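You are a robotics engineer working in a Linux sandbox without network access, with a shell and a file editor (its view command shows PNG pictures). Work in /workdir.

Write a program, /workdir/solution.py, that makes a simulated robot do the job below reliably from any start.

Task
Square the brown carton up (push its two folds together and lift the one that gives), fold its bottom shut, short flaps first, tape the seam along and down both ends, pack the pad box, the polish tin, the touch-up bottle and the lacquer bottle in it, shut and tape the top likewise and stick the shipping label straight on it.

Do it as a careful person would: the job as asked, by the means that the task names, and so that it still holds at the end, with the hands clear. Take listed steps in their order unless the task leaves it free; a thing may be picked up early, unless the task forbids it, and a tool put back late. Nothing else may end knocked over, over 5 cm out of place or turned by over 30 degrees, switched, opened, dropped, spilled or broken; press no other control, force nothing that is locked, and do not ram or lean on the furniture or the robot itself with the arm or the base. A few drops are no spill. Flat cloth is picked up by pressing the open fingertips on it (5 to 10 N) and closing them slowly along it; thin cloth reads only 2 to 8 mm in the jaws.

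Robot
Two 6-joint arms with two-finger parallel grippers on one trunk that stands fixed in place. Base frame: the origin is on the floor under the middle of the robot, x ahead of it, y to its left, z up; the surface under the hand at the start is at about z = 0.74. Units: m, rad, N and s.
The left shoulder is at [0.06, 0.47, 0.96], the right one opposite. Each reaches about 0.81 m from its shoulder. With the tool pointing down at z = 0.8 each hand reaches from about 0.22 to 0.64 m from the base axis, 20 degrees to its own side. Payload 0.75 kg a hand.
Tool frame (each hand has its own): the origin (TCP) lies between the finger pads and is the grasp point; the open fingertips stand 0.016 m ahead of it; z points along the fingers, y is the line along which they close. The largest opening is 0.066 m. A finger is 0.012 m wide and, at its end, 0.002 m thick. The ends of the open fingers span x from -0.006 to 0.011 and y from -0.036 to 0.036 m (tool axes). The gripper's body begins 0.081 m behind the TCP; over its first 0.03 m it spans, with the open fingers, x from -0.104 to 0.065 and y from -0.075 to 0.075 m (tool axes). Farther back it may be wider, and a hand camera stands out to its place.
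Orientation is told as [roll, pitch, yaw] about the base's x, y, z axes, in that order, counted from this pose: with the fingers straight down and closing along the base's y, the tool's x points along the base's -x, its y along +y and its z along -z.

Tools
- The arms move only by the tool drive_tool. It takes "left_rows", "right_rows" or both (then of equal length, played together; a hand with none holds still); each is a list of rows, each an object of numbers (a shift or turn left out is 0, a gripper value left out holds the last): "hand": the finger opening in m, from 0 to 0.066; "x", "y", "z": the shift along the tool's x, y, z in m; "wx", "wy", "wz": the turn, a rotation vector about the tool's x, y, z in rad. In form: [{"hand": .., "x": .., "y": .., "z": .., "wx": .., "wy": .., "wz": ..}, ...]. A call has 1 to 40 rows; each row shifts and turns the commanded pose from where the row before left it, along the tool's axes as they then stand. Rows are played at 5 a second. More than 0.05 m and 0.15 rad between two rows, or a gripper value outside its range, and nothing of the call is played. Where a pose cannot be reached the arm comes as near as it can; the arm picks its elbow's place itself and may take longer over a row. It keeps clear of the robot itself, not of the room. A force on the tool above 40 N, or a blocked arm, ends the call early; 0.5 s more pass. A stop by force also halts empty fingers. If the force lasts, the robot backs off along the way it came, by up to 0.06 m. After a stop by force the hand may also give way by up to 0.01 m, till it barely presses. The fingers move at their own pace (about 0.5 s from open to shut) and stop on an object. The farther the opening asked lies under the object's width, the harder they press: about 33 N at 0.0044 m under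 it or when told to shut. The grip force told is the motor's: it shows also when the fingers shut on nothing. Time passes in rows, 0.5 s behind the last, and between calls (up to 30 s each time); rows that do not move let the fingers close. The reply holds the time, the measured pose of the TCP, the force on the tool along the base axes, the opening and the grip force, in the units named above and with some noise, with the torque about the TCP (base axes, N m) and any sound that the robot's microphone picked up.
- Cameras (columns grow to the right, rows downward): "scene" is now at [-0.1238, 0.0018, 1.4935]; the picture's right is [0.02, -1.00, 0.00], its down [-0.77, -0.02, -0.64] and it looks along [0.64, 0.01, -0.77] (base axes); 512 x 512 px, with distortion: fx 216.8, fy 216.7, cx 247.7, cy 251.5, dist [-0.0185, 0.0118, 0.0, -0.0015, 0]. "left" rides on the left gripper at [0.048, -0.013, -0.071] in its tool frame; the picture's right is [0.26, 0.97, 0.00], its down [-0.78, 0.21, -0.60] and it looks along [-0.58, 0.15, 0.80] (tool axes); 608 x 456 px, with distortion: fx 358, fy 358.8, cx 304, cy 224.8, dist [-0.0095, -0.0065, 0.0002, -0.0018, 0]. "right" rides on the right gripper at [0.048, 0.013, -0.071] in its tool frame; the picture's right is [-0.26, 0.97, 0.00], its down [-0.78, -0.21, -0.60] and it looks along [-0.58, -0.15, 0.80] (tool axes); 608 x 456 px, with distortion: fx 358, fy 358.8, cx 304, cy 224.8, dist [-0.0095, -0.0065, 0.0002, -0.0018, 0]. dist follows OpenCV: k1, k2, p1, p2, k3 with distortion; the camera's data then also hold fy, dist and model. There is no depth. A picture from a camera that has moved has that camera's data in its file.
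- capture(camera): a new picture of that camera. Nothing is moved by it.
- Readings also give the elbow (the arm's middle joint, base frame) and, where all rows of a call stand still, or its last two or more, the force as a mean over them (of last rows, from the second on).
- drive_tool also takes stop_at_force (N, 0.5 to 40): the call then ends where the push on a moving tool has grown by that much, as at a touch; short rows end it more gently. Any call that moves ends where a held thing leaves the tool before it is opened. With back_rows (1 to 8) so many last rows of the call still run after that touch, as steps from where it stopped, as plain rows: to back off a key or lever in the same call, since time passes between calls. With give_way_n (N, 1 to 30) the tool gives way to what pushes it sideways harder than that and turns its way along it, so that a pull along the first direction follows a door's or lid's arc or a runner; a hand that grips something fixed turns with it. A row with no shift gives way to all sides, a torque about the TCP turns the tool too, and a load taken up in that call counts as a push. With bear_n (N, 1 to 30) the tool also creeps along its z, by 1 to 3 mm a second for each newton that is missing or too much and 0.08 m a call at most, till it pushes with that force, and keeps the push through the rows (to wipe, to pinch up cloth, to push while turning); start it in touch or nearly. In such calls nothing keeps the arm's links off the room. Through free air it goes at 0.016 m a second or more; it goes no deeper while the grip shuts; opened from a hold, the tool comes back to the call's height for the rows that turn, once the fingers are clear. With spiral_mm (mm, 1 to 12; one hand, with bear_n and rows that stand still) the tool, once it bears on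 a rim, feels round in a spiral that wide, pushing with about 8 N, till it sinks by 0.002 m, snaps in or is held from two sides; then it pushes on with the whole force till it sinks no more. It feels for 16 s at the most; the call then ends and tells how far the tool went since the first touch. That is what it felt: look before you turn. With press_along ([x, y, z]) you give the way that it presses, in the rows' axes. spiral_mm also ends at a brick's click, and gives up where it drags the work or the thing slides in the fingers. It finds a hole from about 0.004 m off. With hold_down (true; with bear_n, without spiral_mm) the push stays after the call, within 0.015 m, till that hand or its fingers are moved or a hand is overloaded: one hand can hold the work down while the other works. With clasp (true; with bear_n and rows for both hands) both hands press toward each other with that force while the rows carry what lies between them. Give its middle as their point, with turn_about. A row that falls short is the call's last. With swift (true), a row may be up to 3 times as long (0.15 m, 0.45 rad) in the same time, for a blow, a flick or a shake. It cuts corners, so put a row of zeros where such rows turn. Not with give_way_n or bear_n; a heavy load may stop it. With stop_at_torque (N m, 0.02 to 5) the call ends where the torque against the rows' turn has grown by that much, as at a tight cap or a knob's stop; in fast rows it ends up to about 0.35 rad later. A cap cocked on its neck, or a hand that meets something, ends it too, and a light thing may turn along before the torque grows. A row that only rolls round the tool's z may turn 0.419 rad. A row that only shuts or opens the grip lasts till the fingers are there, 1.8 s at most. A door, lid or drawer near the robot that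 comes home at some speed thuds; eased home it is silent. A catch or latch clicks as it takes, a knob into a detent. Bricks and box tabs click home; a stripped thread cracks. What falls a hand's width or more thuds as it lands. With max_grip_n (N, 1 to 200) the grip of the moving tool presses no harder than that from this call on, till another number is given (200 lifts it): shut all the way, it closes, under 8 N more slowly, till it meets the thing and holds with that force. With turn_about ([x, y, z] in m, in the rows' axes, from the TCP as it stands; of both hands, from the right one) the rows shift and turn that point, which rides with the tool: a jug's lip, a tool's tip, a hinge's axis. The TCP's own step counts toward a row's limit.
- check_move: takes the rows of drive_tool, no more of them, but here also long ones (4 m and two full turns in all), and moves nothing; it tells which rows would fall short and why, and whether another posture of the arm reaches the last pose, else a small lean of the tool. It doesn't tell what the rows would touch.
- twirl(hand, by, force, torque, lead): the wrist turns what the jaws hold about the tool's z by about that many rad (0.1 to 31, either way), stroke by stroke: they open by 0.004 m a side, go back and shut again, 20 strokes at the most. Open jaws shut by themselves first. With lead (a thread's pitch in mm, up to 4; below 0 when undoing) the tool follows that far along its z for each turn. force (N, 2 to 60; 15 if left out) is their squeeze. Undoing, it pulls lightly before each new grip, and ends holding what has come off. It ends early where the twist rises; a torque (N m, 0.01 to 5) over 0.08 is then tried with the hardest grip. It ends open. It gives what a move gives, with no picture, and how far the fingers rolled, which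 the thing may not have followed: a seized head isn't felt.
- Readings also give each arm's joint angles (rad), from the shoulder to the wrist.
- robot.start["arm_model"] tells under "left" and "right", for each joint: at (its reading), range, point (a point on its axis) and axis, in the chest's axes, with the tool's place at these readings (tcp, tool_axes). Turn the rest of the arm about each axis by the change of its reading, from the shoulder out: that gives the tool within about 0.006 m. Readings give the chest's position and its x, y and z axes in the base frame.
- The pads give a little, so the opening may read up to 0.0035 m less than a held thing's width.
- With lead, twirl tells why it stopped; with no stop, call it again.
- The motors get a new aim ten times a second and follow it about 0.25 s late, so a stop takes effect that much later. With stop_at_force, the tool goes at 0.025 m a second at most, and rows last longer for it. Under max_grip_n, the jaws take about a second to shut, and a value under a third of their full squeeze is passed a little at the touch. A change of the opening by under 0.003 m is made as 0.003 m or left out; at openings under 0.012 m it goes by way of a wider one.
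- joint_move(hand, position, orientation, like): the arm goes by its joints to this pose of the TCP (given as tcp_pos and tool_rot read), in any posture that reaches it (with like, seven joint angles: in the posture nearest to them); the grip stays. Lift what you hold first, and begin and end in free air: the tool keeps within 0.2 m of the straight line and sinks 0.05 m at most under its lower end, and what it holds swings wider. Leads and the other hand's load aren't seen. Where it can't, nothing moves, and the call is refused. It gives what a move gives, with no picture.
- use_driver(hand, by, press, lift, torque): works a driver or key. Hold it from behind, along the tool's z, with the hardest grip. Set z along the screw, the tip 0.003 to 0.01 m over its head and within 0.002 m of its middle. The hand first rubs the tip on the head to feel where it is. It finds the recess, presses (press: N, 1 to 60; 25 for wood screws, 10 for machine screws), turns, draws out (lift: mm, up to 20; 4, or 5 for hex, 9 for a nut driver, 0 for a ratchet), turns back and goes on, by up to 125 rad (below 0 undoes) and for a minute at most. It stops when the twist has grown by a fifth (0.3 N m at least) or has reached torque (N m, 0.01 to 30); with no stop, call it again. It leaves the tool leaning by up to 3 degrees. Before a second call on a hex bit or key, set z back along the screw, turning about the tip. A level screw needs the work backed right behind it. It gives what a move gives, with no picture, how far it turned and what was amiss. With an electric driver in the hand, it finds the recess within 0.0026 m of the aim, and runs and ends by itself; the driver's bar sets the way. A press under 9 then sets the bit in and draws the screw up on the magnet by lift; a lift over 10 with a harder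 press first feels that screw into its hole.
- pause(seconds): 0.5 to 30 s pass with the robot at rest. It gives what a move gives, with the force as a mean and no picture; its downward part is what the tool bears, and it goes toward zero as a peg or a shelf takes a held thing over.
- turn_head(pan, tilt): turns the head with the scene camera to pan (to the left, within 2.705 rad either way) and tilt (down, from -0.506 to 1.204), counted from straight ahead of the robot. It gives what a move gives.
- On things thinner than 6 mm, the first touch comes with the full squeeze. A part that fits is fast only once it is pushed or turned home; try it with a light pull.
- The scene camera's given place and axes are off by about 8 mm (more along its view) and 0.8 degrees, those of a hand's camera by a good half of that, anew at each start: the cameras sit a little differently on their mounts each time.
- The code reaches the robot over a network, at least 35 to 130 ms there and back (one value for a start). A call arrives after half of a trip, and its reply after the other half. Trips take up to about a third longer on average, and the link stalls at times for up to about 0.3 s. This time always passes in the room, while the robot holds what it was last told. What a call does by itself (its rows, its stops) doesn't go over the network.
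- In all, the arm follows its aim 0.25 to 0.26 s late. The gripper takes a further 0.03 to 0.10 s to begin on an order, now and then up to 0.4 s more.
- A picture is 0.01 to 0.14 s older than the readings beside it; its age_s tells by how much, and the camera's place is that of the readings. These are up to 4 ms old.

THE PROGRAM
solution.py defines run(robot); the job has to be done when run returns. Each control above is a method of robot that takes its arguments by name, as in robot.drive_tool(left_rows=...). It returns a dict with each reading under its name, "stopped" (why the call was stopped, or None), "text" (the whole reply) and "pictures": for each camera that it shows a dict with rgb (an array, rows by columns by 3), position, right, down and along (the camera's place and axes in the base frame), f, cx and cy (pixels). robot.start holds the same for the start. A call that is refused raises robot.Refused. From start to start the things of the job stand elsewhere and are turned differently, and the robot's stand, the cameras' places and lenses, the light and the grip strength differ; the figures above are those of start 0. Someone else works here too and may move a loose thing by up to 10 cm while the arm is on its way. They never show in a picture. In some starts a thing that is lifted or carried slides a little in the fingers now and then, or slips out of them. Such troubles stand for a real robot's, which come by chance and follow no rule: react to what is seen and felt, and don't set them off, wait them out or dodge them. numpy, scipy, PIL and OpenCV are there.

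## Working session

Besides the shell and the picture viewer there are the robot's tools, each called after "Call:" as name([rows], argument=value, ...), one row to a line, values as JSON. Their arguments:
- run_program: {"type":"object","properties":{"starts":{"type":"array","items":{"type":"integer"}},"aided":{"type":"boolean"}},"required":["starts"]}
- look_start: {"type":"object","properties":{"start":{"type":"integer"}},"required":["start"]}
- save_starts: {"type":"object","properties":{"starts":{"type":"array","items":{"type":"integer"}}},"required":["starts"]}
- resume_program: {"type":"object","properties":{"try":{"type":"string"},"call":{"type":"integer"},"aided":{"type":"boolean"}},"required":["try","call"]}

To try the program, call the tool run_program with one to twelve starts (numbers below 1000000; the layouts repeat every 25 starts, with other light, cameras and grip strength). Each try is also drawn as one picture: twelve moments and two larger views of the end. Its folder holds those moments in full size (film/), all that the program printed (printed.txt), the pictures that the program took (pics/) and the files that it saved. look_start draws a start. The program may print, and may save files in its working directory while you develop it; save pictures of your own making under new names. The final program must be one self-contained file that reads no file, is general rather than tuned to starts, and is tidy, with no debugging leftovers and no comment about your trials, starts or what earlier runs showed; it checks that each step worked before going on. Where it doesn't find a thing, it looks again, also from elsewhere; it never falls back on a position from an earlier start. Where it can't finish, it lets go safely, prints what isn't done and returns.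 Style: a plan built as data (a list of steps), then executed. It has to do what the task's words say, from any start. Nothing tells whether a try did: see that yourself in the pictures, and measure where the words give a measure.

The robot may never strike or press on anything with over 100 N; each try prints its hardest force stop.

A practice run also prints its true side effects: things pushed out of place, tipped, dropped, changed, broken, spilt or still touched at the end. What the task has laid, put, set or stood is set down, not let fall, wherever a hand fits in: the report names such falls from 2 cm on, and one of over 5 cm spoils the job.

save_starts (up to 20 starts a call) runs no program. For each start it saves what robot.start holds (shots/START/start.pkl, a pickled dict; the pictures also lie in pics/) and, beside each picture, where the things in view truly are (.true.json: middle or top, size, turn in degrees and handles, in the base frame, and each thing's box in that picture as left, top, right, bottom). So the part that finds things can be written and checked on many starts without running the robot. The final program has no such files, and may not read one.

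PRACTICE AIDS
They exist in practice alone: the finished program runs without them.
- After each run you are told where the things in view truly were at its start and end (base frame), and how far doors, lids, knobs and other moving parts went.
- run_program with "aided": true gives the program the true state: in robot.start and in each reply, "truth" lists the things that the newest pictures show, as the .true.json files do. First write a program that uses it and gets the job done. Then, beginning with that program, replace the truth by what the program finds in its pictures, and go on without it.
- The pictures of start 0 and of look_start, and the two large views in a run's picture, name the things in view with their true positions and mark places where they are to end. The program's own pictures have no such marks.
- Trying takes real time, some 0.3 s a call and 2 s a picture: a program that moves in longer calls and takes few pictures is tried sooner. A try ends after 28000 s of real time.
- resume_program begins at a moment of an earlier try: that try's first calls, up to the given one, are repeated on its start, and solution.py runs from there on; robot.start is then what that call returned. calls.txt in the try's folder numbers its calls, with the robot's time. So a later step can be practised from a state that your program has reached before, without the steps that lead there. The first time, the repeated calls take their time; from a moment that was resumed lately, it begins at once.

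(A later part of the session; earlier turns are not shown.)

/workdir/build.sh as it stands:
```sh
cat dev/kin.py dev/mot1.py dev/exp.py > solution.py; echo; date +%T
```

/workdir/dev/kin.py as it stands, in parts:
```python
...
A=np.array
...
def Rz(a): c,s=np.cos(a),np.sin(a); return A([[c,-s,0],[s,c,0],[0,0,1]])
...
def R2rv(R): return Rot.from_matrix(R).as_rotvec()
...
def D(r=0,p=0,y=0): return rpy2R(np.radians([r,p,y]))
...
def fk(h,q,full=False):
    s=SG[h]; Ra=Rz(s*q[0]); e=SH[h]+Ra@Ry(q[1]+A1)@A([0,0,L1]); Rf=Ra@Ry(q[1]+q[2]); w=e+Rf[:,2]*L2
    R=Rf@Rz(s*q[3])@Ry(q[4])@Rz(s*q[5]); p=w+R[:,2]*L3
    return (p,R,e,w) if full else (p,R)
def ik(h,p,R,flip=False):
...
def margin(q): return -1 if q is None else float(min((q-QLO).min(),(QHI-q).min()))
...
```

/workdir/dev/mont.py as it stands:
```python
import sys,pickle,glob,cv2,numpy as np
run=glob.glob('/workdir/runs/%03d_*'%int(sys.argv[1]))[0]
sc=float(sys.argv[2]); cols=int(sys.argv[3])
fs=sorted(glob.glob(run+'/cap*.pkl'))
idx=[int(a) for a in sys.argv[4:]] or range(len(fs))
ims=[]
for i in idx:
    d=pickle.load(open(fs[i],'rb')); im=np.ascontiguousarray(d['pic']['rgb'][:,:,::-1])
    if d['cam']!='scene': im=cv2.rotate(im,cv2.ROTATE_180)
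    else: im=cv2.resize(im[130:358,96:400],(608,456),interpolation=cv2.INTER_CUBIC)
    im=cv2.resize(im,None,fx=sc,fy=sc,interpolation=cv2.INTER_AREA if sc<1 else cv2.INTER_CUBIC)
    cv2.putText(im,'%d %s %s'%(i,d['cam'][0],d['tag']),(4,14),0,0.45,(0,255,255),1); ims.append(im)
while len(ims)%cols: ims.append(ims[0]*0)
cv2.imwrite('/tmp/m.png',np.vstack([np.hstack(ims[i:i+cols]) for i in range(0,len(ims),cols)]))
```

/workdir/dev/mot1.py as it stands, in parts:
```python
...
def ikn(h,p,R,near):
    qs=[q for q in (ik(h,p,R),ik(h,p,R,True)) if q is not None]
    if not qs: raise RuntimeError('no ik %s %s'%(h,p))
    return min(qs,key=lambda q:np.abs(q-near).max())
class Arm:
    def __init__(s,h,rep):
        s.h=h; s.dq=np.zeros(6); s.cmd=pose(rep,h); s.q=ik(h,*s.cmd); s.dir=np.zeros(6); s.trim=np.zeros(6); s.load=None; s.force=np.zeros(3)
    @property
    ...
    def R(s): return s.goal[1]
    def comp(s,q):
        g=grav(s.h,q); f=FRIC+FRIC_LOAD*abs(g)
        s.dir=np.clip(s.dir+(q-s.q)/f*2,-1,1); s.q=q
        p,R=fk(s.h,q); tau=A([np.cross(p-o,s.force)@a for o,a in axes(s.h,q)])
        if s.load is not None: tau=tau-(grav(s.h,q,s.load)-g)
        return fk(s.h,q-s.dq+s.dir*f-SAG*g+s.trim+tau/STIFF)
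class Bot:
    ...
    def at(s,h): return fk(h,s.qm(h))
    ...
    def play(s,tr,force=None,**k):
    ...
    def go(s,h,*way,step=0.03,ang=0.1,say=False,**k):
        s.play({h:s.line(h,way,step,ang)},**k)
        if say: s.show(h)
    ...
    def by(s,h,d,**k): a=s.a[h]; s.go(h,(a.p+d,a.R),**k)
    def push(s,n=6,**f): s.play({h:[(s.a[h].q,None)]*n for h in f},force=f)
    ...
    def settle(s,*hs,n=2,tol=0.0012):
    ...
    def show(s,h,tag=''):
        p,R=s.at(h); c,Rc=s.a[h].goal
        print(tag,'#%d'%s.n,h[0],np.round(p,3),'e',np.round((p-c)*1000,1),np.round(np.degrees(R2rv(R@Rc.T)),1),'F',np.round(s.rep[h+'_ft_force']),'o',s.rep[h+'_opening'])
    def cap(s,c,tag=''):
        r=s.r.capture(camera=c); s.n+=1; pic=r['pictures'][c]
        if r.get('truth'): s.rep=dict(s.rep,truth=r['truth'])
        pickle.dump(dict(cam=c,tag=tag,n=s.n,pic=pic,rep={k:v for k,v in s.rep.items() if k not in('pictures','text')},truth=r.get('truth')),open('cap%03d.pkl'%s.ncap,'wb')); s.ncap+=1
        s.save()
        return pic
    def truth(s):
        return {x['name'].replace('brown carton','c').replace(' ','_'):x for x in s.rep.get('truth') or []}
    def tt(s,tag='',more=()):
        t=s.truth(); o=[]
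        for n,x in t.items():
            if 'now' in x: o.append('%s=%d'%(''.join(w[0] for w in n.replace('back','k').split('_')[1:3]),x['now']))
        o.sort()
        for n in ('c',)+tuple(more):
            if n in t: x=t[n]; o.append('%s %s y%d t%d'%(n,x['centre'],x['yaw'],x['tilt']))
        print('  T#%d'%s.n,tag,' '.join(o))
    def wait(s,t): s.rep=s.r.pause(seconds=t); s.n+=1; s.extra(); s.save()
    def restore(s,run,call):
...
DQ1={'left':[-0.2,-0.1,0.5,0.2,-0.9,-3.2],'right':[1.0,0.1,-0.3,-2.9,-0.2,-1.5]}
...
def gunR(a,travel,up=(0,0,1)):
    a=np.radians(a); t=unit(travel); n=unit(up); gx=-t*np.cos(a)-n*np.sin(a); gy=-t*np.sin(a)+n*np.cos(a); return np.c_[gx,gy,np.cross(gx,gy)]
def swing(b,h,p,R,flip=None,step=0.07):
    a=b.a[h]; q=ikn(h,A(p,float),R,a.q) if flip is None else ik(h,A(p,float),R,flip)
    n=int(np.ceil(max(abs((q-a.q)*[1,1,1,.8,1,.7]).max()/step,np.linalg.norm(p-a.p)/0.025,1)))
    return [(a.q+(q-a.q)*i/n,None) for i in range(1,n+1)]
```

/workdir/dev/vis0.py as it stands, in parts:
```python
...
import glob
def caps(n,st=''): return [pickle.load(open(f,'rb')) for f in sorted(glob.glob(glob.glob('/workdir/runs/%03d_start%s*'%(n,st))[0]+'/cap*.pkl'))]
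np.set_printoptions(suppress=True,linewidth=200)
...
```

View /tmp/m.png

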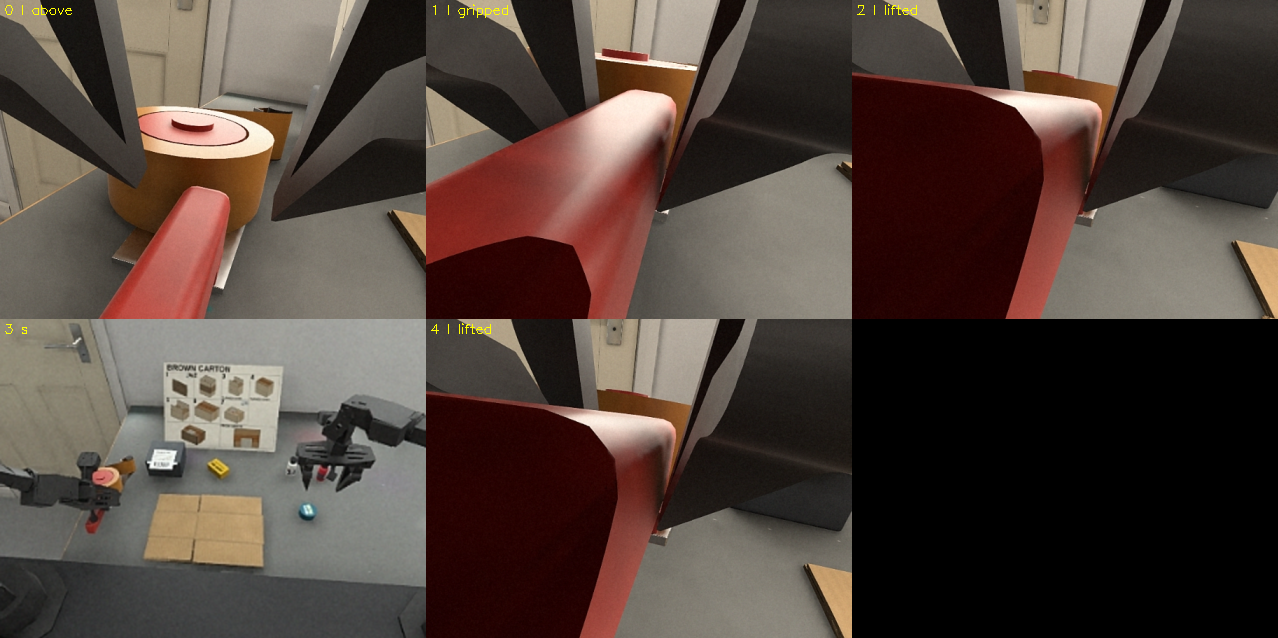

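```bash
cd /workdir
cat > dev/exp.py <<'E'
TG=(A([-0.187,0.0316,-0.003]),D(0,-39,0))
def tool(p,R): return A(p)+R@TG[0],R@TG[1]
def run(robot):
    b=Bot(robot,DQ1); b.restore('016',18)
    b.L.load=(0.35,TG[1].T@(A([-0.11,0.05,0])-TG[0])); b.L.trim[:]=0
    t=A([0,1.,0]); Z=0.7525+0.012
    def g(y,dz,a): return tool([0.42,y,Z+dz],gunR(a,t))
    b.by('left',[0,0,0.12])
    b.play({'left':swing(b,'left',*g(0.05,0.08,60))}); b.settle('left'); b.show('left'); print(b.L.q, b.L.trim)
    RR=D(0,-30,40)
    b.go('right',([0.31,-0.06,0.85],RR),([0.31,-0.06,0.77],RR)); b.go('right',([0.31,-0.06,0.766],RR),force=dict(right=[0,0,-6]),say=True)
    b.go('left',g(0.05,0.02,60),step=0.02); b.settle('left'); b.cap('right','20 above'); b.tt('',['red_tape_gun']); print(b.truth()['red_tape_gun'], b.at('left'))
    b.go('left',g(0.05,0.0,60),step=0.005,say=True); b.cap('right','touch')
    b.push(left=[0,0,-3]); b.show('left'); b.cap('right','3N'); b.tt('',['red_tape_gun'])
    for y in (0.07,0.10,0.15):
        b.go('left',g(y,0,60),step=0.008,say=True); b.cap('right',str(y)); b.tt('',['red_tape_gun'])
    b.cap('scene')
E
sh build.sh
```

```text
06:14:04
```

Call:
resume_program(try="016_start1", call=18, aided=true)

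```text
start 1: the program crashed; ended at 33 s after 2 calls; force stops 0; side effects: parcel gun is still touched; picture: runs/017_start1/film.png
truly, at the start (base frame, m): brown carton middle [0.363, 0.145, 0.742], turned -90.0 degrees; pad box middle [0.604, 0.056, 0.754], turned 46.0 degrees; brown carton inside top [0.318, 0.145, 0.813], turned -90.0 degrees; polish tin middle [0.437, -0.235, 0.753], turned 12.0 degrees; touch-up bottle middle [0.598, -0.302, 0.777], turned -30.0 degrees; lacquer bottle middle [0.612, -0.198, 0.777], turned -174.0 degrees; shipping label middle [0.576, 0.24, 0.815], turned -90.0 degrees; brown carton back wall middle [0.363, 0.005, 0.751], turned to 178.0 degrees (shut 90.0, open 0.0); brown carton back bottom flap middle [0.277, 0.005, 0.751], turned to 0.0 degrees (shut 90.0, open 0.0); brown carton left bottom flap middle [0.28, 0.175, 0.748], turned to 0.0 degrees (shut 90.0, open 0.0); brown carton back top flap middle [0.449, 0.005, 0.751], turned to 0.0 degrees (shut 90.0, open 0.0); brown carton left wall middle [0.363, 0.175, 0.748], turned to 2.0 degrees (shut 90.0, open 0.0); brown carton front bottom flap middle [0.277, 0.145, 0.742], turned to 0.0 degrees (shut 90.0, open 0.0); brown carton left top flap middle [0.445, 0.175, 0.748], turned to 0.0 degrees (shut 90.0, open 0.0); brown carton front top flap middle [0.449, 0.145, 0.742], turned to 0.0 degrees (shut 90.0, open 0.0); red tape gun middle [0.406, 0.384, 0.769], turned 2.0 degrees
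truly, at the end (base frame, m): brown carton middle [0.363, 0.145, 0.742], turned -90.0 degrees; pad box middle [0.604, 0.056, 0.754], turned 46.0 degrees; brown carton inside top [0.318, 0.145, 0.813], turned -90.0 degrees; polish tin middle [0.437, -0.235, 0.753], turned 12.0 degrees; touch-up bottle middle [0.598, -0.302, 0.777], turned -30.0 degrees; lacquer bottle middle [0.612, -0.198, 0.777], turned -174.0 degrees; shipping label middle [0.576, 0.24, 0.815], turned -90.0 degrees; red tape gun middle [0.406, 0.383, 0.96], turned 2.0 degrees; brown carton left wall middle [0.363, 0.175, 0.748], turned to 2.0 degrees (shut 90.0, open 0.0); brown carton left bottom flap middle [0.28, 0.175, 0.748], turned to 0.0 degrees (shut 90.0, open 0.0); brown carton left top flap middle [0.445, 0.175, 0.748], turned to 0.0 degrees (shut 90.0, open 0.0); brown carton right wall middle [0.363, -0.025, 0.744], turned to 2.0 degrees (shut 90.0, open 0.0); brown carton front bottom flap middle [0.277, 0.145, 0.742], turned to 0.0 degrees (shut 90.0, open 0.0); brown carton front top flap middle [0.449, 0.145, 0.742], turned to 0.0 degrees (shut 90.0, open 0.0); brown carton back wall middle [0.363, 0.005, 0.751], turned to 178.0 degrees (shut 90.0, open 0.0); brown carton back bottom flap middle [0.277, 0.005, 0.751], turned to 0.0 degrees (shut 90.0, open 0.0)
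truly, parts that move: brown carton back wall turns from 90 (shut) to 0 (open) degrees: 178 at the start, 178 to 178 on the way, 178 at the end; brown carton back bottom flap turns from 90 (shut) to 0 (open) degrees: 0 at the start, 0 to 0 on the way, 0 at the end; brown carton left bottom flap turns from 90 (shut) to 0 (open) degrees: 0 at the start, 0 to 0 on the way, 0 at the end; brown carton back top flap turns from 90 (shut) to 0 (open) degrees: 0 at the start, 0 to 0 on the way, 0 at the end; brown carton left wall turns from 90 (shut) to 0 (open) degrees: 2 at the start, 2 to 2 on the way, 2 at the end; brown carton front bottom flap turns from 90 (shut) to 0 (open) degrees: 0 at the start, 0 to 0 on the way, 0 at the end; brown carton left top flap turns from 90 (shut) to 0 (open) degrees: 0 at the start, 0 to 0 on the way, 0 at the end; brown carton front top flap turns from 90 (shut) to 0 (open) degrees: 0 at the start, 0 to 0 on the way, 0 at the end
Traceback (most recent call last):
  File "solution.py", line 185, in run
    b.play({'left':swing(b,'left',*g(0.05,0.08,60))}); b.settle('left'); b.show('left'); print(b.L.q, b.L.trim)
    ~~~~~~^^^^^^^^^^^^^^^^^^^^^^^^^^^^^^^^^^^^^^^^^^^
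  File "solution.py", line 108, in play
    s.rep=s.r.drive_tool(**args,**k); s.n+=1; s.extra()
          ~~~~~~~~~~~~~~^^^^^^^^^^^^
Refused: row 1 steps farther than a row can; nothing moved
```

```bash
cd /workdir; python - <<'E'
s=open('dev/mot1.py').read()
i=s.index('def swing(')
s=s[:i]+'''def swing(b,h,p,R,flip=None,step=0.03,ang=0.09):
    a=b.a[h]; q=ikn(h,A(p,float),R,a.q) if flip is None else ik(h,A(p,float),R,flip)
    P=[fk(h,a.q+(q-a.q)*i/20) for i in range(21)]
    n=max(max(np.linalg.norm(u[0]-v[0])/step,np.linalg.norm(R2rv(u[1].T@v[1]))/ang) for u,v in zip(P,P[1:]))*20
    n=int(np.ceil(max(n,abs(q-a.q).max()/0.15,1)))
    return [(a.q+(q-a.q)*i/n,None) for i in range(1,n+1)]
'''
open('dev/mot1.py','w').write(s)
E
sh build.sh
```

```text
06:15:19
```

Call:
resume_program(try="016_start1", call=18, aided=true)

```text
start 1: the program ran to its end; ended at 56 s after 19 calls; force stops 0; side effects: parcel back bottom is still touched; parcel gun is still touched; picture: runs/018_start1/film.png
truly, at the start (base frame, m): brown carton middle [0.363, 0.145, 0.742], turned -90.0 degrees; pad box middle [0.604, 0.056, 0.754], turned 46.0 degrees; brown carton inside top [0.318, 0.145, 0.813], turned -90.0 degrees; polish tin middle [0.437, -0.235, 0.753], turned 12.0 degrees; touch-up bottle middle [0.598, -0.302, 0.777], turned -30.0 degrees; lacquer bottle middle [0.612, -0.198, 0.777], turned -174.0 degrees; shipping label middle [0.576, 0.24, 0.815], turned -90.0 degrees; brown carton back wall middle [0.363, 0.005, 0.751], turned to 178.0 degrees (shut 90.0, open 0.0); brown carton back bottom flap middle [0.277, 0.005, 0.751], turned to 0.0 degrees (shut 90.0, open 0.0); brown carton left bottom flap middle [0.28, 0.175, 0.748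], turned to 0.0 degrees (shut 90.0, open 0.0); brown carton back top flap middle [0.449, 0.005, 0.751], turned to 0.0 degrees (shut 90.0, open 0.0); brown carton left wall middle [0.363, 0.175, 0.748], turned to 2.0 degrees (shut 90.0, open 0.0); brown carton front bottom flap middle [0.277, 0.145, 0.742], turned to 0.0 degrees (shut 90.0, open 0.0); brown carton left top flap middle [0.445, 0.175, 0.748], turned to 0.0 degrees (shut 90.0, open 0.0); brown carton front top flap middle [0.449, 0.145, 0.742], turned to 0.0 degrees (shut 90.0, open 0.0); red tape gun middle [0.406, 0.384, 0.769], turned 2.0 degrees
truly, at the end (base frame, m): brown carton middle [0.363, 0.145, 0.745], turned -90.0 degrees; pad box middle [0.604, 0.056, 0.754], turned 46.0 degrees; brown carton inside top [0.319, 0.143, 0.817], turned -90.0 degrees; polish tin middle [0.437, -0.235, 0.753], turned 12.0 degrees; touch-up bottle middle [0.598, -0.302, 0.777], turned -30.0 degrees; lacquer bottle middle [0.612, -0.198, 0.777], turned -174.0 degrees; shipping label middle [0.576, 0.24, 0.815], turned -90.0 degrees; brown carton right bottom flap middle [0.281, -0.025, 0.742], turned to -0.0 degrees (shut 90.0, open 0.0); brown carton right wall middle [0.363, -0.025, 0.742], turned to 2.0 degrees (shut 90.0, open 0.0); brown carton back bottom flap middle [0.277, 0.005, 0.749], turned to 0.5 degrees (shut 90.0, open 0.0); red tape gun middle [0.422, 0.173, 0.913], turned -90.0 degrees; brown carton back wall middle [0.363, 0.005, 0.749], turned to 178.0 degrees (shut 90.0, open 0.0); brown carton back top flap middle [0.45, 0.005, 0.749], turned to 0.4 degrees (shut 90.0, open 0.0); brown carton left top flap middle [0.446, 0.175, 0.752], turned to 0.5 degrees (shut 90.0, open 0.0); brown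 carton left wall middle [0.363, 0.175, 0.753], turned to 2.0 degrees (shut 90.0, open 0.0); brown carton front bottom flap middle [0.277, 0.145, 0.745], turned to -0.0 degrees (shut 90.0, open 0.0)
truly, parts that move: brown carton back wall turns from 90 (shut) to 0 (open) degrees: 178 at the start, 178 to 178 on the way, 178 at the end; brown carton back bottom flap turns from 90 (shut) to 0 (open) degrees: 0 at the start, 0 to 0.5 on the way, 0.5 at the end; brown carton left bottom flap turns from 90 (shut) to 0 (open) degrees: 0 at the start, 0 to 0 on the way, 0 at the end; brown carton back top flap turns from 90 (shut) to 0 (open) degrees: 0 at the start, 0 to 0.4 on the way, 0.4 at the end; brown carton left wall turns from 90 (shut) to 0 (open) degrees: 2 at the start, 2 to 2 on the way, 2 at the end; brown carton front bottom flap turns from 90 (shut) to 0 (open) degrees: 0 at the start, 0 to 0 on the way, -0 at the end; brown carton left top flap turns from 90 (shut) to 0 (open) degrees: 0 at the start, 0 to 0.5 on the way, 0.5 at the end; brown carton front top flap turns from 90 (shut) to 0 (open) degrees: 0 at the start, 0 to 0 on the way, -0 at the end
 #20 l [0.423 0.116 1.022] e [-0.1 -0.1 -0.7] [ 0.4 -0.2 -0.4] F [-6.  8. -2.] o 0.0216
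[ 0.95071463  0.08080626  1.91278494 -1.13997939  0.51764052 -1.08500658] [0. 0. 0. 0. 0. 0.]
 #22 r [ 0.308 -0.059  0.769] e [-2.4  1.4  2.8] [ 0.6  0.3 -0. ] F [-4. -6. 13.] o 0.0658
  T#26  fb=0 ft=0 kb=0 kt=0 kw=178 lt=0 rb=0 rw=2 c [0.363, 0.145, 0.745] y-90 t2 red_tape_gun [0.417, 0.073, 0.931] y-90 t90
{'name': 'red tape gun', 'centre': [0.417, 0.073, 0.931], 'size': [0.307, 0.125, 0.058], 'yaw': -90.0, 'tilt': 90, 'foot_top_z': [0.767, 1.095], 'handles': [[0.418, 0.136, 1.003]]} (array([0.42235008, 0.11415965, 0.96137633]), array([[ 0.63336693, -0.00363706,  0.77384307],
       [ 0.39026831, -0.86200646, -0.32347412],
       [ 0.66823422,  0.50688424, -0.54454696]]))
 #27 l [0.424 0.112 0.944] e [ 0.8 -4.3  1.3] [-0.3 -0.  -0.5] F [-1. -1.  2.] o 0.0216
 #29 l [0.424 0.114 0.942] e [ 1.  -2.2 -0.7] [-1.4  0.7  0.6] F [-2.  1.  2.] o 0.0216
  T#30  fb=0 ft=0 kb=0 kt=0 kw=178 lt=0 rb=0 rw=2 c [0.363, 0.145, 0.745] y-90 t2 red_tape_gun [0.42, 0.073, 0.911] y-90 t90
 #31 l [0.424 0.135 0.943] e [ 1.3 -0.7  0.6] [-1.   0.4  0.5] F [  7. -11.  -7.] o 0.0216
  T#32  ft=0 kb=0 kt=0 kw=178 lt=0 lw=2 rb=0 rw=2 c [0.363, 0.145, 0.745] y-90 t2 red_tape_gun [0.42, 0.095, 0.912] y-90 t90
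 #33 l [0.424 0.164 0.943] e [ 1.1 -1.9  1.1] [-1.3  0.5  0.6] F [  7. -10.  -6.] o 0.0216
  T#34  ft=0 kb=0 kt=0 kw=178 lt=0 lw=2 rb=0 rw=2 c [0.363, 0.145, 0.745] y-90 t2 red_tape_gun [0.42, 0.123, 0.913] y-90 t90
 #35 l [0.426 0.214 0.943] e [ 3.  -2.6  1.1] [-1.6  0.5  0.7] F [ 8. -8. -6.] o 0.0216
  T#36  fb=0 kb=0 kt=0 kw=178 lt=0 lw=2 rb=0 rw=2 c [0.363, 0.145, 0.745] y-90 t2 red_tape_gun [0.422, 0.173, 0.913] y-90 t90
```

```bash
cd /workdir; python dev/mont.py 18 0.8 3
```

```text
(no output)
```

View /tmp/m.png

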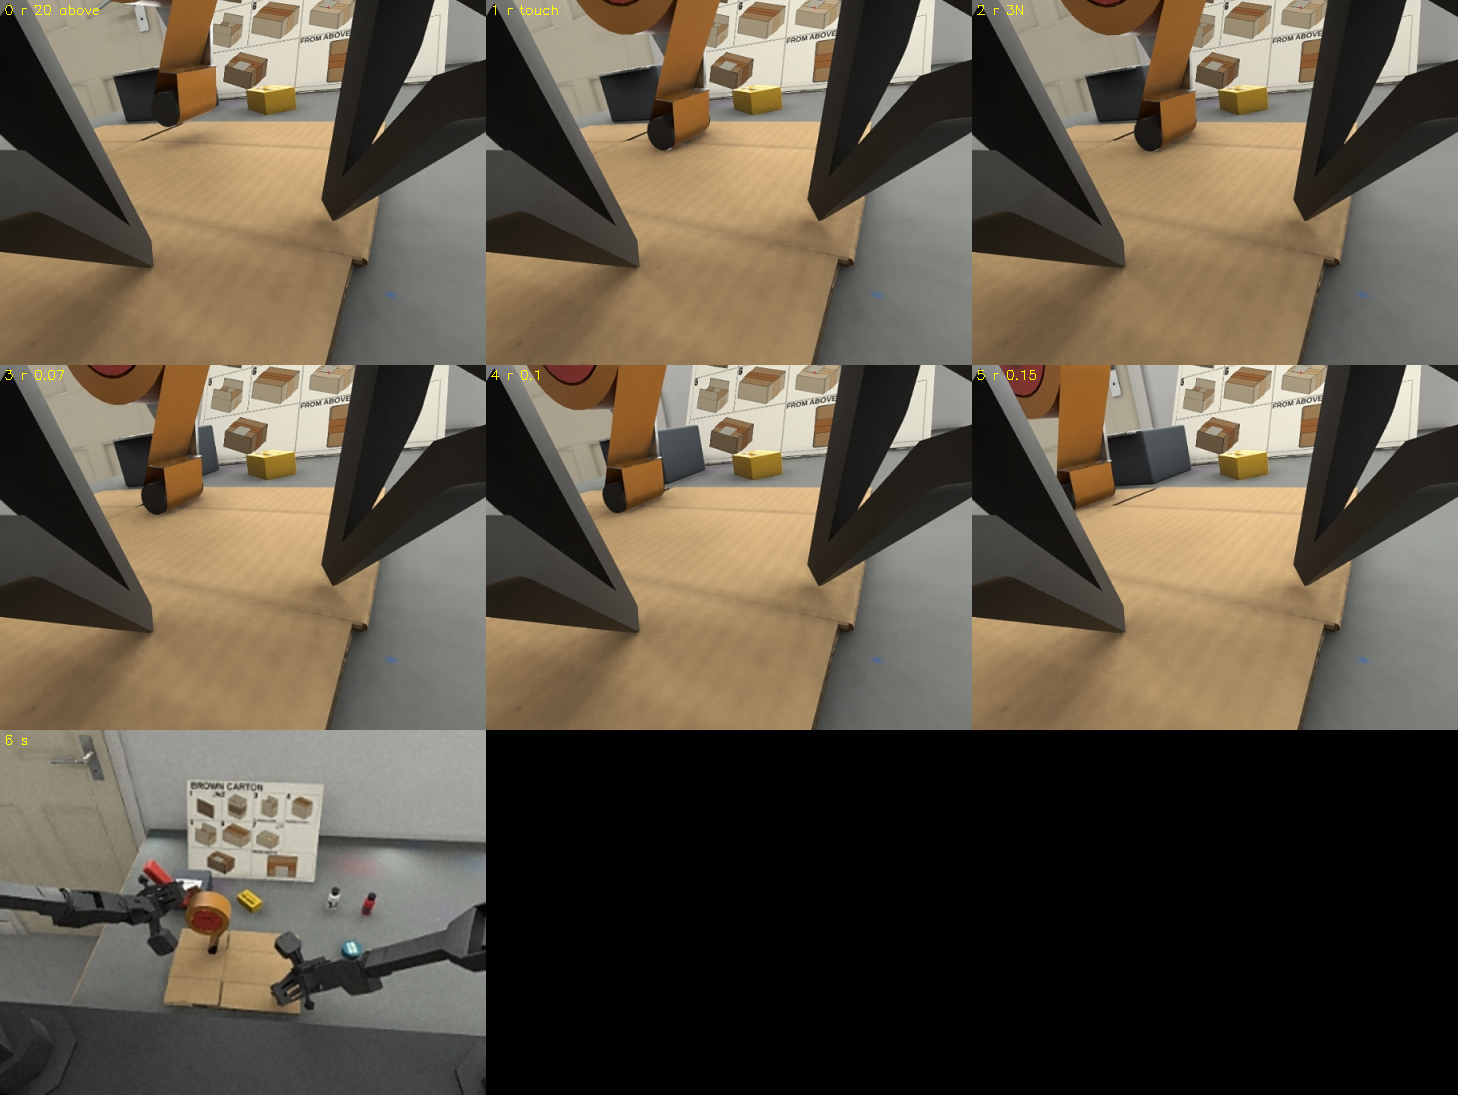

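```bash
cd /workdir; cat > dev/crop.py <<'E'
import sys,pickle,glob,cv2,numpy as np
# crop.py RUN x0 y0 x1 y1 scale cols idx..  (coords in the 180-rotated hand picture)
run=glob.glob('/workdir/runs/%03d_*'%int(sys.argv[1]))[0]
x0,y0,x1,y1=map(int,sys.argv[2:6]); sc=float(sys.argv[6]); cols=int(sys.argv[7])
fs=sorted(glob.glob(run+'/cap*.pkl')); ims=[]
for i in [int(a) for a in sys.argv[8:]] or range(len(fs)):
    d=pickle.load(open(fs[i],'rb')); im=np.ascontiguousarray(d['pic']['rgb'][:,:,::-1])
    if d['cam']!='scene': im=cv2.rotate(im,cv2.ROTATE_180)
    im=cv2.resize(im[y0:y1,x0:x1],None,fx=sc,fy=sc,interpolation=cv2.INTER_CUBIC)
    cv2.putText(im,'%d %s %s'%(i,d['cam'][0],d['tag']),(4,14),0,0.45,(0,255,255),1); ims.append(im)
while len(ims)%cols: ims.append(ims[0]*0)
cv2.imwrite('/tmp/m.png',np.vstack([np.hstack(ims[i:i+cols]) for i in range(0,len(ims),cols)]))
E
python dev/crop.py 18 130 90 300 210 3 3 0 2 4
```

```text
(no output)
```

View /tmp/m.png

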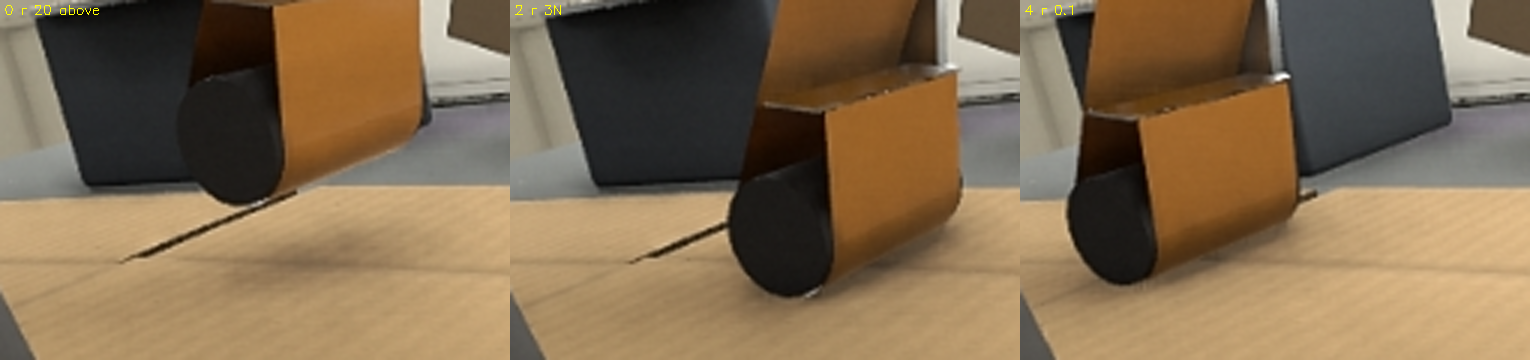

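```bash
cd /workdir; python - <<'E'
s=open('dev/mot1.py').read()
s=s.replace("s.load=None; s.force=np.zeros(3)","s.load=None; s.force=np.zeros(3); s.fpt=np.zeros(3)")
s=s.replace("np.cross(p-o,s.force)@a","np.cross(p+R@s.fpt-o,s.force)@a")
open('dev/mot1.py','w').write(s)
E
cat > dev/exp.py <<'E'
TG=(A([-0.187,0.0316,-0.003]),D(0,-39,0))
def tool(p,R): return A(p)+R@TG[0],R@TG[1]
def run(robot):
    b=Bot(robot,DQ1); b.restore('018',28)
    b.L.fpt=TG[1].T@(-TG[0])
    t=A([0,1.,0]); Z=0.7525+0.012
    def g(y,dz,a): return tool([0.42,y,Z+dz],gunR(a,t))
    def st(tag):
        p,R=b.at('left'); print(tag,'roller',np.round(p+R@b.L.fpt,4),end=' '); b.show('left'); b.cap('right',tag); x=b.truth()['red_tape_gun']; print('     ',x['centre'],x['handles'],x['tilt'])
    y=0.05
    for F in (3,6,10):
        b.push(left=[0,0,-F]); b.wait(1); y+=0.015; b.go('left',g(y,0,60),step=0.004); st('%dN'%F)
    b.push(left=[0,0,-5])
    for a in (45,75,90):
        b.go('left',g(y,0,a)); y+=0.015; b.go('left',g(y,0,a),step=0.004); st('a%d'%a)
E
sh build.sh
```

```text
06:17:04
```

Call:
resume_program(try="018_start1", call=28, aided=true)

```text
start 1: the program ran to its end; ended at 75 s after 22 calls; force stops 0; side effects: parcel back bottom is still touched; parcel gun is still touched; picture: runs/019_start1/film.png
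truly, at the start (base frame, m): brown carton middle [0.363, 0.145, 0.742], turned -90.0 degrees; pad box middle [0.604, 0.056, 0.754], turned 46.0 degrees; brown carton inside top [0.318, 0.145, 0.813], turned -90.0 degrees; polish tin middle [0.437, -0.235, 0.753], turned 12.0 degrees; touch-up bottle middle [0.598, -0.302, 0.777], turned -30.0 degrees; lacquer bottle middle [0.612, -0.198, 0.777], turned -174.0 degrees; shipping label middle [0.576, 0.24, 0.815], turned -90.0 degrees; brown carton back wall middle [0.363, 0.005, 0.751], turned to 178.0 degrees (shut 90.0, open 0.0); brown carton back bottom flap middle [0.277, 0.005, 0.751], turned to 0.0 degrees (shut 90.0, open 0.0); brown carton left bottom flap middle [0.28, 0.175, 0.748], turned to 0.0 degrees (shut 90.0, open 0.0); brown carton back top flap middle [0.449, 0.005, 0.751], turned to 0.0 degrees (shut 90.0, open 0.0); brown carton left wall middle [0.363, 0.175, 0.748], turned to 2.0 degrees (shut 90.0, open 0.0); brown carton front bottom flap middle [0.277, 0.145, 0.742], turned to 0.0 degrees (shut 90.0, open 0.0); brown carton left top flap middle [0.445, 0.175, 0.748], turned to 0.0 degrees (shut 90.0, open 0.0); brown carton front top flap middle [0.449, 0.145, 0.742], turned to 0.0 degrees (shut 90.0, open 0.0); red tape gun middle [0.406, 0.384, 0.769], turned 2.0 degrees
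truly, at the end (base frame, m): brown carton middle [0.363, 0.146, 0.745], turned -90.0 degrees; pad box middle [0.604, 0.056, 0.754], turned 46.0 degrees; brown carton inside top [0.319, 0.143, 0.817], turned -90.0 degrees; polish tin middle [0.437, -0.235, 0.753], turned 12.0 degrees; touch-up bottle middle [0.598, -0.302, 0.777], turned -30.0 degrees; lacquer bottle middle [0.612, -0.198, 0.777], turned -174.0 degrees; shipping label middle [0.576, 0.24, 0.815], turned -90.0 degrees; brown carton right bottom flap middle [0.281, -0.024, 0.742], turned to -0.0 degrees (shut 90.0, open 0.0); brown carton right wall middle [0.363, -0.025, 0.742], turned to 2.0 degrees (shut 90.0, open 0.0); brown carton back bottom flap middle [0.277, 0.005, 0.749], turned to 0.5 degrees (shut 90.0, open 0.0); red tape gun middle [0.421, 0.084, 0.909], turned -84.0 degrees; brown carton back wall middle [0.363, 0.005, 0.749], turned to 178.0 degrees (shut 90.0, open 0.0); brown carton back top flap middle [0.45, 0.005, 0.749], turned to 0.4 degrees (shut 90.0, open 0.0); brown carton front bottom flap middle [0.277, 0.146, 0.745], turned to -0.0 degrees (shut 90.0, open 0.0); brown carton front top flap middle [0.45, 0.146, 0.745], turned to -0.0 degrees (shut 90.0, open 0.0); brown carton left top flap middle [0.446, 0.175, 0.752], turned to 0.3 degrees (shut 90.0, open 0.0)
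truly, parts that move: brown carton back wall turns from 90 (shut) to 0 (open) degrees: 178 at the start, 178 to 178 on the way, 178 at the end; brown carton back bottom flap turns from 90 (shut) to 0 (open) degrees: 0 at the start, 0 to 0.5 on the way, 0.5 at the end; brown carton left bottom flap turns from 90 (shut) to 0 (open) degrees: 0 at the start, 0 to 0 on the way, 0 at the end; brown carton back top flap turns from 90 (shut) to 0 (open) degrees: 0 at the start, 0 to 0.4 on the way, 0.4 at the end; brown carton left wall turns from 90 (shut) to 0 (open) degrees: 2 at the start, 2 to 2 on the way, 2 at the end; brown carton front bottom flap turns from 90 (shut) to 0 (open) degrees: 0 at the start, 0 to 0 on the way, -0 at the end; brown carton left top flap turns from 90 (shut) to 0 (open) degrees: 0 at the start, 0 to 0.3 on the way, 0.3 at the end; brown carton front top flap turns from 90 (shut) to 0 (open) degrees: 0 at the start, 0 to 0 on the way, -0 at the end
3N roller [0.4209 0.0605 0.7659]  #31 l [0.424 0.129 0.943] e [ 1.  -1.8  0.4] [-0.9  0.1  0.2] F [  6. -12.  -6.] o 0.0216
      [0.419, 0.089, 0.912] [[0.419, 0.151, 0.984]] 90
6N roller [0.4206 0.0728 0.7665]  #35 l [0.424 0.142 0.943] e [ 1.2 -3.8  0.7] [-1.1  0.1 -0.1] F [  5. -10.  -3.] o 0.0216
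      [0.42, 0.101, 0.912] [[0.42, 0.164, 0.984]] 90
10N roller [0.4185 0.0862 0.7666]  #39 l [0.423 0.156 0.943] e [ 0.  -5.6  0.8] [-1.   0.3 -0.4] F [ 4. -9. -0.] o 0.0216
      [0.418, 0.115, 0.913] [[0.418, 0.178, 0.984]] 90
a45 roller [0.4217 0.1048 0.767 ]  #43 l [0.425 0.216 0.92 ] e [ 2.3 -3.5  1.2] [-0.7  0.4  0.2] F [ 5. -7. -7.] o 0.0216
      [0.422, 0.169, 0.901] [[0.421, 0.248, 0.954]] 90
a75 roller [0.4232 0.1177 0.7671]  #46 l [0.425 0.139 0.956] e [ 2.3 -3.4  2.3] [-1.2 -0.2  0.5] F [  5. -12.  -2.] o 0.0216
      [0.421, 0.108, 0.916] [[0.42, 0.151, 1.001]] 90
a90 roller [0.4224 0.1323 0.7671]  #49 l [0.425 0.104 0.955] e [ 1.8 -4.   3.2] [-1.1 -0.2  0.3] F [  6. -13.  -2.] o 0.0216
      [0.421, 0.084, 0.909] [[0.42, 0.104, 1.002]] 90
```

```bash
cd /workdir; python dev/crop.py 19 60 60 340 230 1.7 3
```

```text
(no output)
```

View /tmp/m.png

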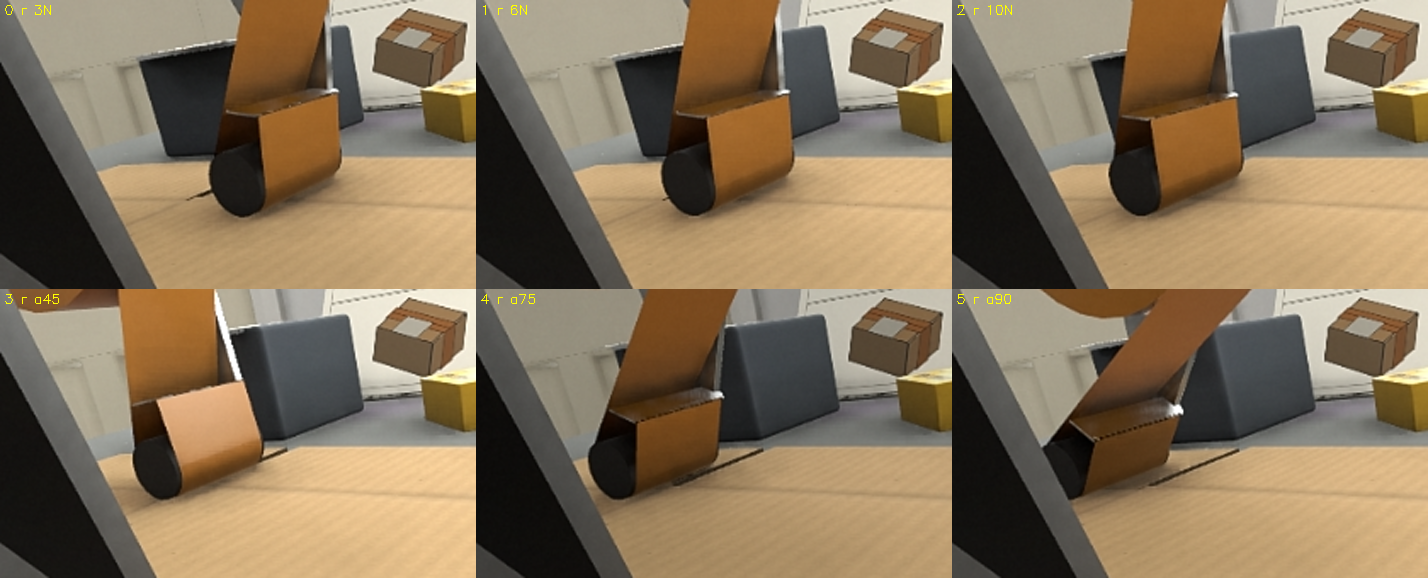

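```bash
cd /workdir
cat > /tmp/t.py <<'E'
exec(open('/workdir/dev/kin.py').read()); exec(open('/workdir/dev/mot1.py').read())
np.set_printoptions(suppress=True,linewidth=200,precision=2)
TG=(A([-0.187,0.0316,-0.003]),D(0,-39,0))
def tool(p,R): return A(p)+R@TG[0],R@TG[1]
for az,o,aa in ((90,[.42,.15,.766],(90,110,125,135)),(60,[.38,.17,.766],(60,90,110,125,135)),(30,[.36,.175,.766],(45,60,90,110,125)),(0,[.36,.175,.766],(45,60,90,110,125))):
    t=Rz(np.radians(az))@[1,0,0]
    for a in aa:
        q=ik('left',*tool(o,gunR(a,t))); print(az,a,q,'%.2f'%margin(q))
E
python /tmp/t.py
```

```text
90 90 [ 1.04  0.31  1.78 -1.09  0.86 -1.43] 0.91
90 110 [ 1.14  0.63  1.34 -1.01  1.22 -1.76] 0.59
90 125 [ 1.19  0.94  0.92 -1.03  1.47 -2.03] 0.28
90 135 [ 1.22  1.23  0.46 -1.09  1.66 -2.29] -0.01
60 60 [ 0.42 -0.    2.34  1.86  0.42  1.61] 0.77
60 90 [ 0.97  0.02  2.2  -1.33  0.35 -1.53] 0.91
60 110 [ 1.23  0.24  2.01 -1.31  0.77 -1.64] 0.98
60 125 [ 1.36  0.46  1.84 -1.31  1.01 -1.74] 0.77
60 135 [ 1.42  0.61  1.71 -1.32  1.15 -1.81] 0.61
30 45 [0.16 0.42 1.88 1.31 1.15 1.85] 0.80
30 60 [0.29 0.2  2.06 1.31 0.91 1.74] 1.02
30 90 [ 0.74 -0.1   2.34  1.42  0.24  1.53] 0.77
30 110 [ 1.14 -0.05  2.42 -1.97  0.32 -1.37] 0.69
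30 125 [ 1.4   0.13  2.4  -1.89  0.69 -1.42] 0.70
0 45 [0.28 0.75 1.27 1.05 1.57 1.98] 0.47
0 60 [0.32 0.47 1.61 1.03 1.35 1.74] 0.75
0 90 [0.49 0.01 2.2  1.18 0.84 1.25] 0.91
0 110 [ 0.72 -0.17  2.54  1.74  0.47  0.57] 0.56
0 125 [ 0.98 -0.12  2.75  2.88  0.52 -0.58] 0.17
```

```bash
cd /workdir; cat > dev/exp.py <<'E'
TG=(A([-0.187,0.0316,-0.003]),D(0,-39,0))
def tool(p,R): return A(p)+R@TG[0],R@TG[1]
def run(robot):
    b=Bot(robot,DQ1); b.restore('019',48)
    t=A([0,1.,0]); Z=0.7665
    def g(y,dz,a): return tool([0.42,y,Z+dz],gunR(a,t))
    def st(tag):
        p,R=b.at('left'); print(tag,'roller',np.round(p+R@b.L.fpt,4),end=' '); b.show('left'); b.cap('right',tag)
    b.go('left',g(0.10,0,90),step=0.006); st('back')
    b.go('left',g(0.10,0,110)); b.go('left',g(0.115,0,110),step=0.004); st('110')
    b.go('left',g(0.115,0,127)); b.go('left',g(0.13,0,127),step=0.004); st('127')
    b.go('left',g(0.13,0,134)); b.go('left',g(0.145,0,134),step=0.004); st('134')
    b.go('left',g(0.145,0.03,90),force=dict(left=[0,0,0]))
    t=A([1.,0,0])
    def g(x,dz,a): return tool([x,0.175,Z+dz],gunR(a,t))
    b.play({'left':swing(b,'left',*g(0.375,0.02,65))})
    b.go('right',([0.31,-0.06,0.80],b.Rt.R),force=dict(right=[0,0,0]))
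    RR=D(0,-30,45); b.go('right',([0.30,0.04,0.80],RR),([0.30,0.04,0.77],RR)); b.go('right',([0.30,0.04,0.766],RR),force=dict(right=[0,0,-6]))
    b.go('left',g(0.375,-0.002,65),step=0.005); b.push(left=[0,0,-6]); st('wall')
    b.go('left',g(0.44,-0.002,65),step=0.005); st('flap')
E
sh build.sh
```

```text
06:30:53
```

Call:
resume_program(try="019_start1", call=48, aided=true)

```text
start 1: the program crashed; ended at 78 s after 5 calls; force stops 0; side effects: parcel back bottom is still touched; parcel gun is still touched; picture: runs/020_start1/film.png
truly, at the start (base frame, m): brown carton middle [0.363, 0.145, 0.742], turned -90.0 degrees; pad box middle [0.604, 0.056, 0.754], turned 46.0 degrees; brown carton inside top [0.318, 0.145, 0.813], turned -90.0 degrees; polish tin middle [0.437, -0.235, 0.753], turned 12.0 degrees; touch-up bottle middle [0.598, -0.302, 0.777], turned -30.0 degrees; lacquer bottle middle [0.612, -0.198, 0.777], turned -174.0 degrees; shipping label middle [0.576, 0.24, 0.815], turned -90.0 degrees; brown carton back wall middle [0.363, 0.005, 0.751], turned to 178.0 degrees (shut 90.0, open 0.0); brown carton back bottom flap middle [0.277, 0.005, 0.751], turned to 0.0 degrees (shut 90.0, open 0.0); brown carton left bottom flap middle [0.28, 0.175, 0.748], turned to 0.0 degrees (shut 90.0, open 0.0); brown carton back top flap middle [0.449, 0.005, 0.751], turned to 0.0 degrees (shut 90.0, open 0.0); brown carton left wall middle [0.363, 0.175, 0.748], turned to 2.0 degrees (shut 90.0, open 0.0); brown carton front bottom flap middle [0.277, 0.145, 0.742], turned to 0.0 degrees (shut 90.0, open 0.0); brown carton left top flap middle [0.445, 0.175, 0.748], turned to 0.0 degrees (shut 90.0, open 0.0); brown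 carton front top flap middle [0.449, 0.145, 0.742], turned to 0.0 degrees (shut 90.0, open 0.0); red tape gun middle [0.406, 0.384, 0.769], turned 2.0 degrees
truly, at the end (base frame, m): pad box middle [0.604, 0.056, 0.754], turned 46.0 degrees; brown carton inside top [0.319, 0.143, 0.817], turned -90.0 degrees; polish tin middle [0.437, -0.235, 0.753], turned 12.0 degrees; touch-up bottle middle [0.598, -0.302, 0.777], turned -30.0 degrees; lacquer bottle middle [0.612, -0.198, 0.777], turned -174.0 degrees; shipping label middle [0.576, 0.24, 0.815], turned -90.0 degrees; brown carton right bottom flap middle [0.281, -0.024, 0.742], turned to -0.0 degrees (shut 90.0, open 0.0); brown carton right wall middle [0.363, -0.025, 0.742], turned to 2.0 degrees (shut 90.0, open 0.0); brown carton back bottom flap middle [0.277, 0.005, 0.749], turned to 0.5 degrees (shut 90.0, open 0.0); red tape gun middle [0.42, 0.015, 0.884], turned 91.0 degrees; brown carton back wall middle [0.363, 0.005, 0.749], turned to 178.0 degrees (shut 90.0, open 0.0); brown carton back top flap middle [0.45, 0.005, 0.749], turned to 0.4 degrees (shut 90.0, open 0.0); brown carton front bottom flap middle [0.277, 0.146, 0.745], turned to -0.0 degrees (shut 90.0, open 0.0); brown carton front top flap middle [0.45, 0.146, 0.745], turned to -0.0 degrees (shut 90.0, open 0.0); brown carton left bottom flap middle [0.281, 0.175, 0.753], turned to 0.0 degrees (shut 90.0, open 0.0); brown carton left wall middle [0.363, 0.175, 0.753], turned to 2.0 degrees (shut 90.0, open 0.0)
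truly, parts that move: brown carton back wall turns from 90 (shut) to 0 (open) degrees: 178 at the start, 178 to 178 on the way, 178 at the end; brown carton back bottom flap turns from 90 (shut) to 0 (open) degrees: 0 at the start, 0 to 0.5 on the way, 0.5 at the end; brown carton left bottom flap turns from 90 (shut) to 0 (open) degrees: 0 at the start, 0 to 0 on the way, 0 at the end; brown carton back top flap turns from 90 (shut) to 0 (open) degrees: 0 at the start, 0 to 0.4 on the way, 0.4 at the end; brown carton left wall turns from 90 (shut) to 0 (open) degrees: 2 at the start, 2 to 2 on the way, 2 at the end; brown carton front bottom flap turns from 90 (shut) to 0 (open) degrees: 0 at the start, 0 to 0 on the way, -0 at the end; brown carton left top flap turns from 90 (shut) to 0 (open) degrees: 0 at the start, 0 to 0.4 on the way, 0.4 at the end; brown carton front top flap turns from 90 (shut) to 0 (open) degrees: 0 at the start, 0 to 0 on the way, -0 at the end
back roller [0.4239 0.098  0.7666]  #49 l [0.427 0.068 0.954] e [ 4.2 -0.2  0.4] [-0.5  0.   0.5] F [-4. 12. -1.] o 0.0216
110 roller [0.4218 0.107  0.7664]  #52 l [0.425 0.017 0.933] e [ 1.5 -4.5  1.8] [-1.2 -0.2  0.2] F [  9. -20.  -3.] o 0.0216
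Traceback (most recent call last):
  File "solution.py", line 189, in run
    b.go('left',g(0.115,0,127)); b.go('left',g(0.13,0,127),step=0.004); st('127')
    ~~~~^^^^^^^^^^^^^^^^^^^^^^^
  File "solution.py", line 118, in go
    s.play({h:s.line(h,way,step,ang)},**k)
              ~~~~~~^^^^^^^^^^^^^^^^
  File "solution.py", line 90, in line
    q=ikn(h,p+(p1-p)*i/n,R@rv2R(rv*i/n),q); out.append((q,hand))
  File "solution.py", line 58, in ikn
    if not qs: raise RuntimeError('no ik %s %s'%(h,p))
               ^^^^^^^^^^^^^^^^^^^^^^^^^^^^^^^^^^^^^^^
RuntimeError: no ik left [ 0.423      -0.02277629  0.89682749]
```

```bash
cd /workdir; python dev/crop.py 20 60 30 420 230 1.3 3
```

```text
(no output)
```

View /tmp/m.png

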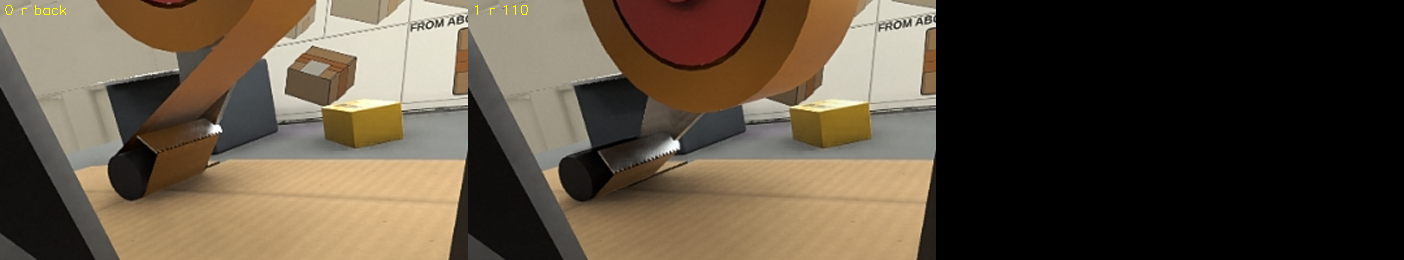

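```bash
cd /workdir; cat > dev/exp.py <<'E'
TG=(A([-0.187,0.0316,-0.003]),D(0,-39,0))
def tool(p,R): return A(p)+R@TG[0],R@TG[1]
def run(robot):
    b=Bot(robot,DQ1); b.restore('019',48)
    t=A([0,1.,0]); Z=0.7665
    def g(y,dz,a): return tool([0.42,y,Z+dz],gunR(a,t))
    def st(tag):
        p,R=b.at('left'); print(tag,'roller',np.round(p+R@b.L.fpt,4),end=' '); b.show('left'); b.cap('right',tag)
    b.go('left',g(0.145,0.04,80),force=dict(left=[0,0,0]))
    t=A([1.,0,0])
    def g(x,dz,a): return tool([x,0.175,Z+dz],gunR(a,t))
    b.play({'left':swing(b,'left',*g(0.375,0.04,65))}); b.go('left',g(0.375,0.015,65))
    b.go('right',([0.31,-0.06,0.80],b.Rt.R),force=dict(right=[0,0,0]))
    RR=D(0,-30,45); b.go('right',([0.30,0.04,0.80],RR),([0.30,0.04,0.77],RR)); b.go('right',([0.30,0.04,0.766],RR),force=dict(right=[0,0,-6]))
    b.go('left',g(0.375,-0.002,65),step=0.005); b.push(left=[0,0,-6]); st('wall')
    b.go('left',g(0.44,-0.002,65),step=0.005); st('flap')
    b.go('left',g(0.44,-0.002,110)); st('110')
    b.go('left',g(0.44,-0.002,128)); st('128')
    b.go('left',g(0.455,-0.002,128),step=0.004); st('128+')
    b.go('left',g(0.455,0.03,100),step=0.004,force=dict(left=[0,0,0])); st('up')
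E
sh build.sh
```

```text
06:32:40
```

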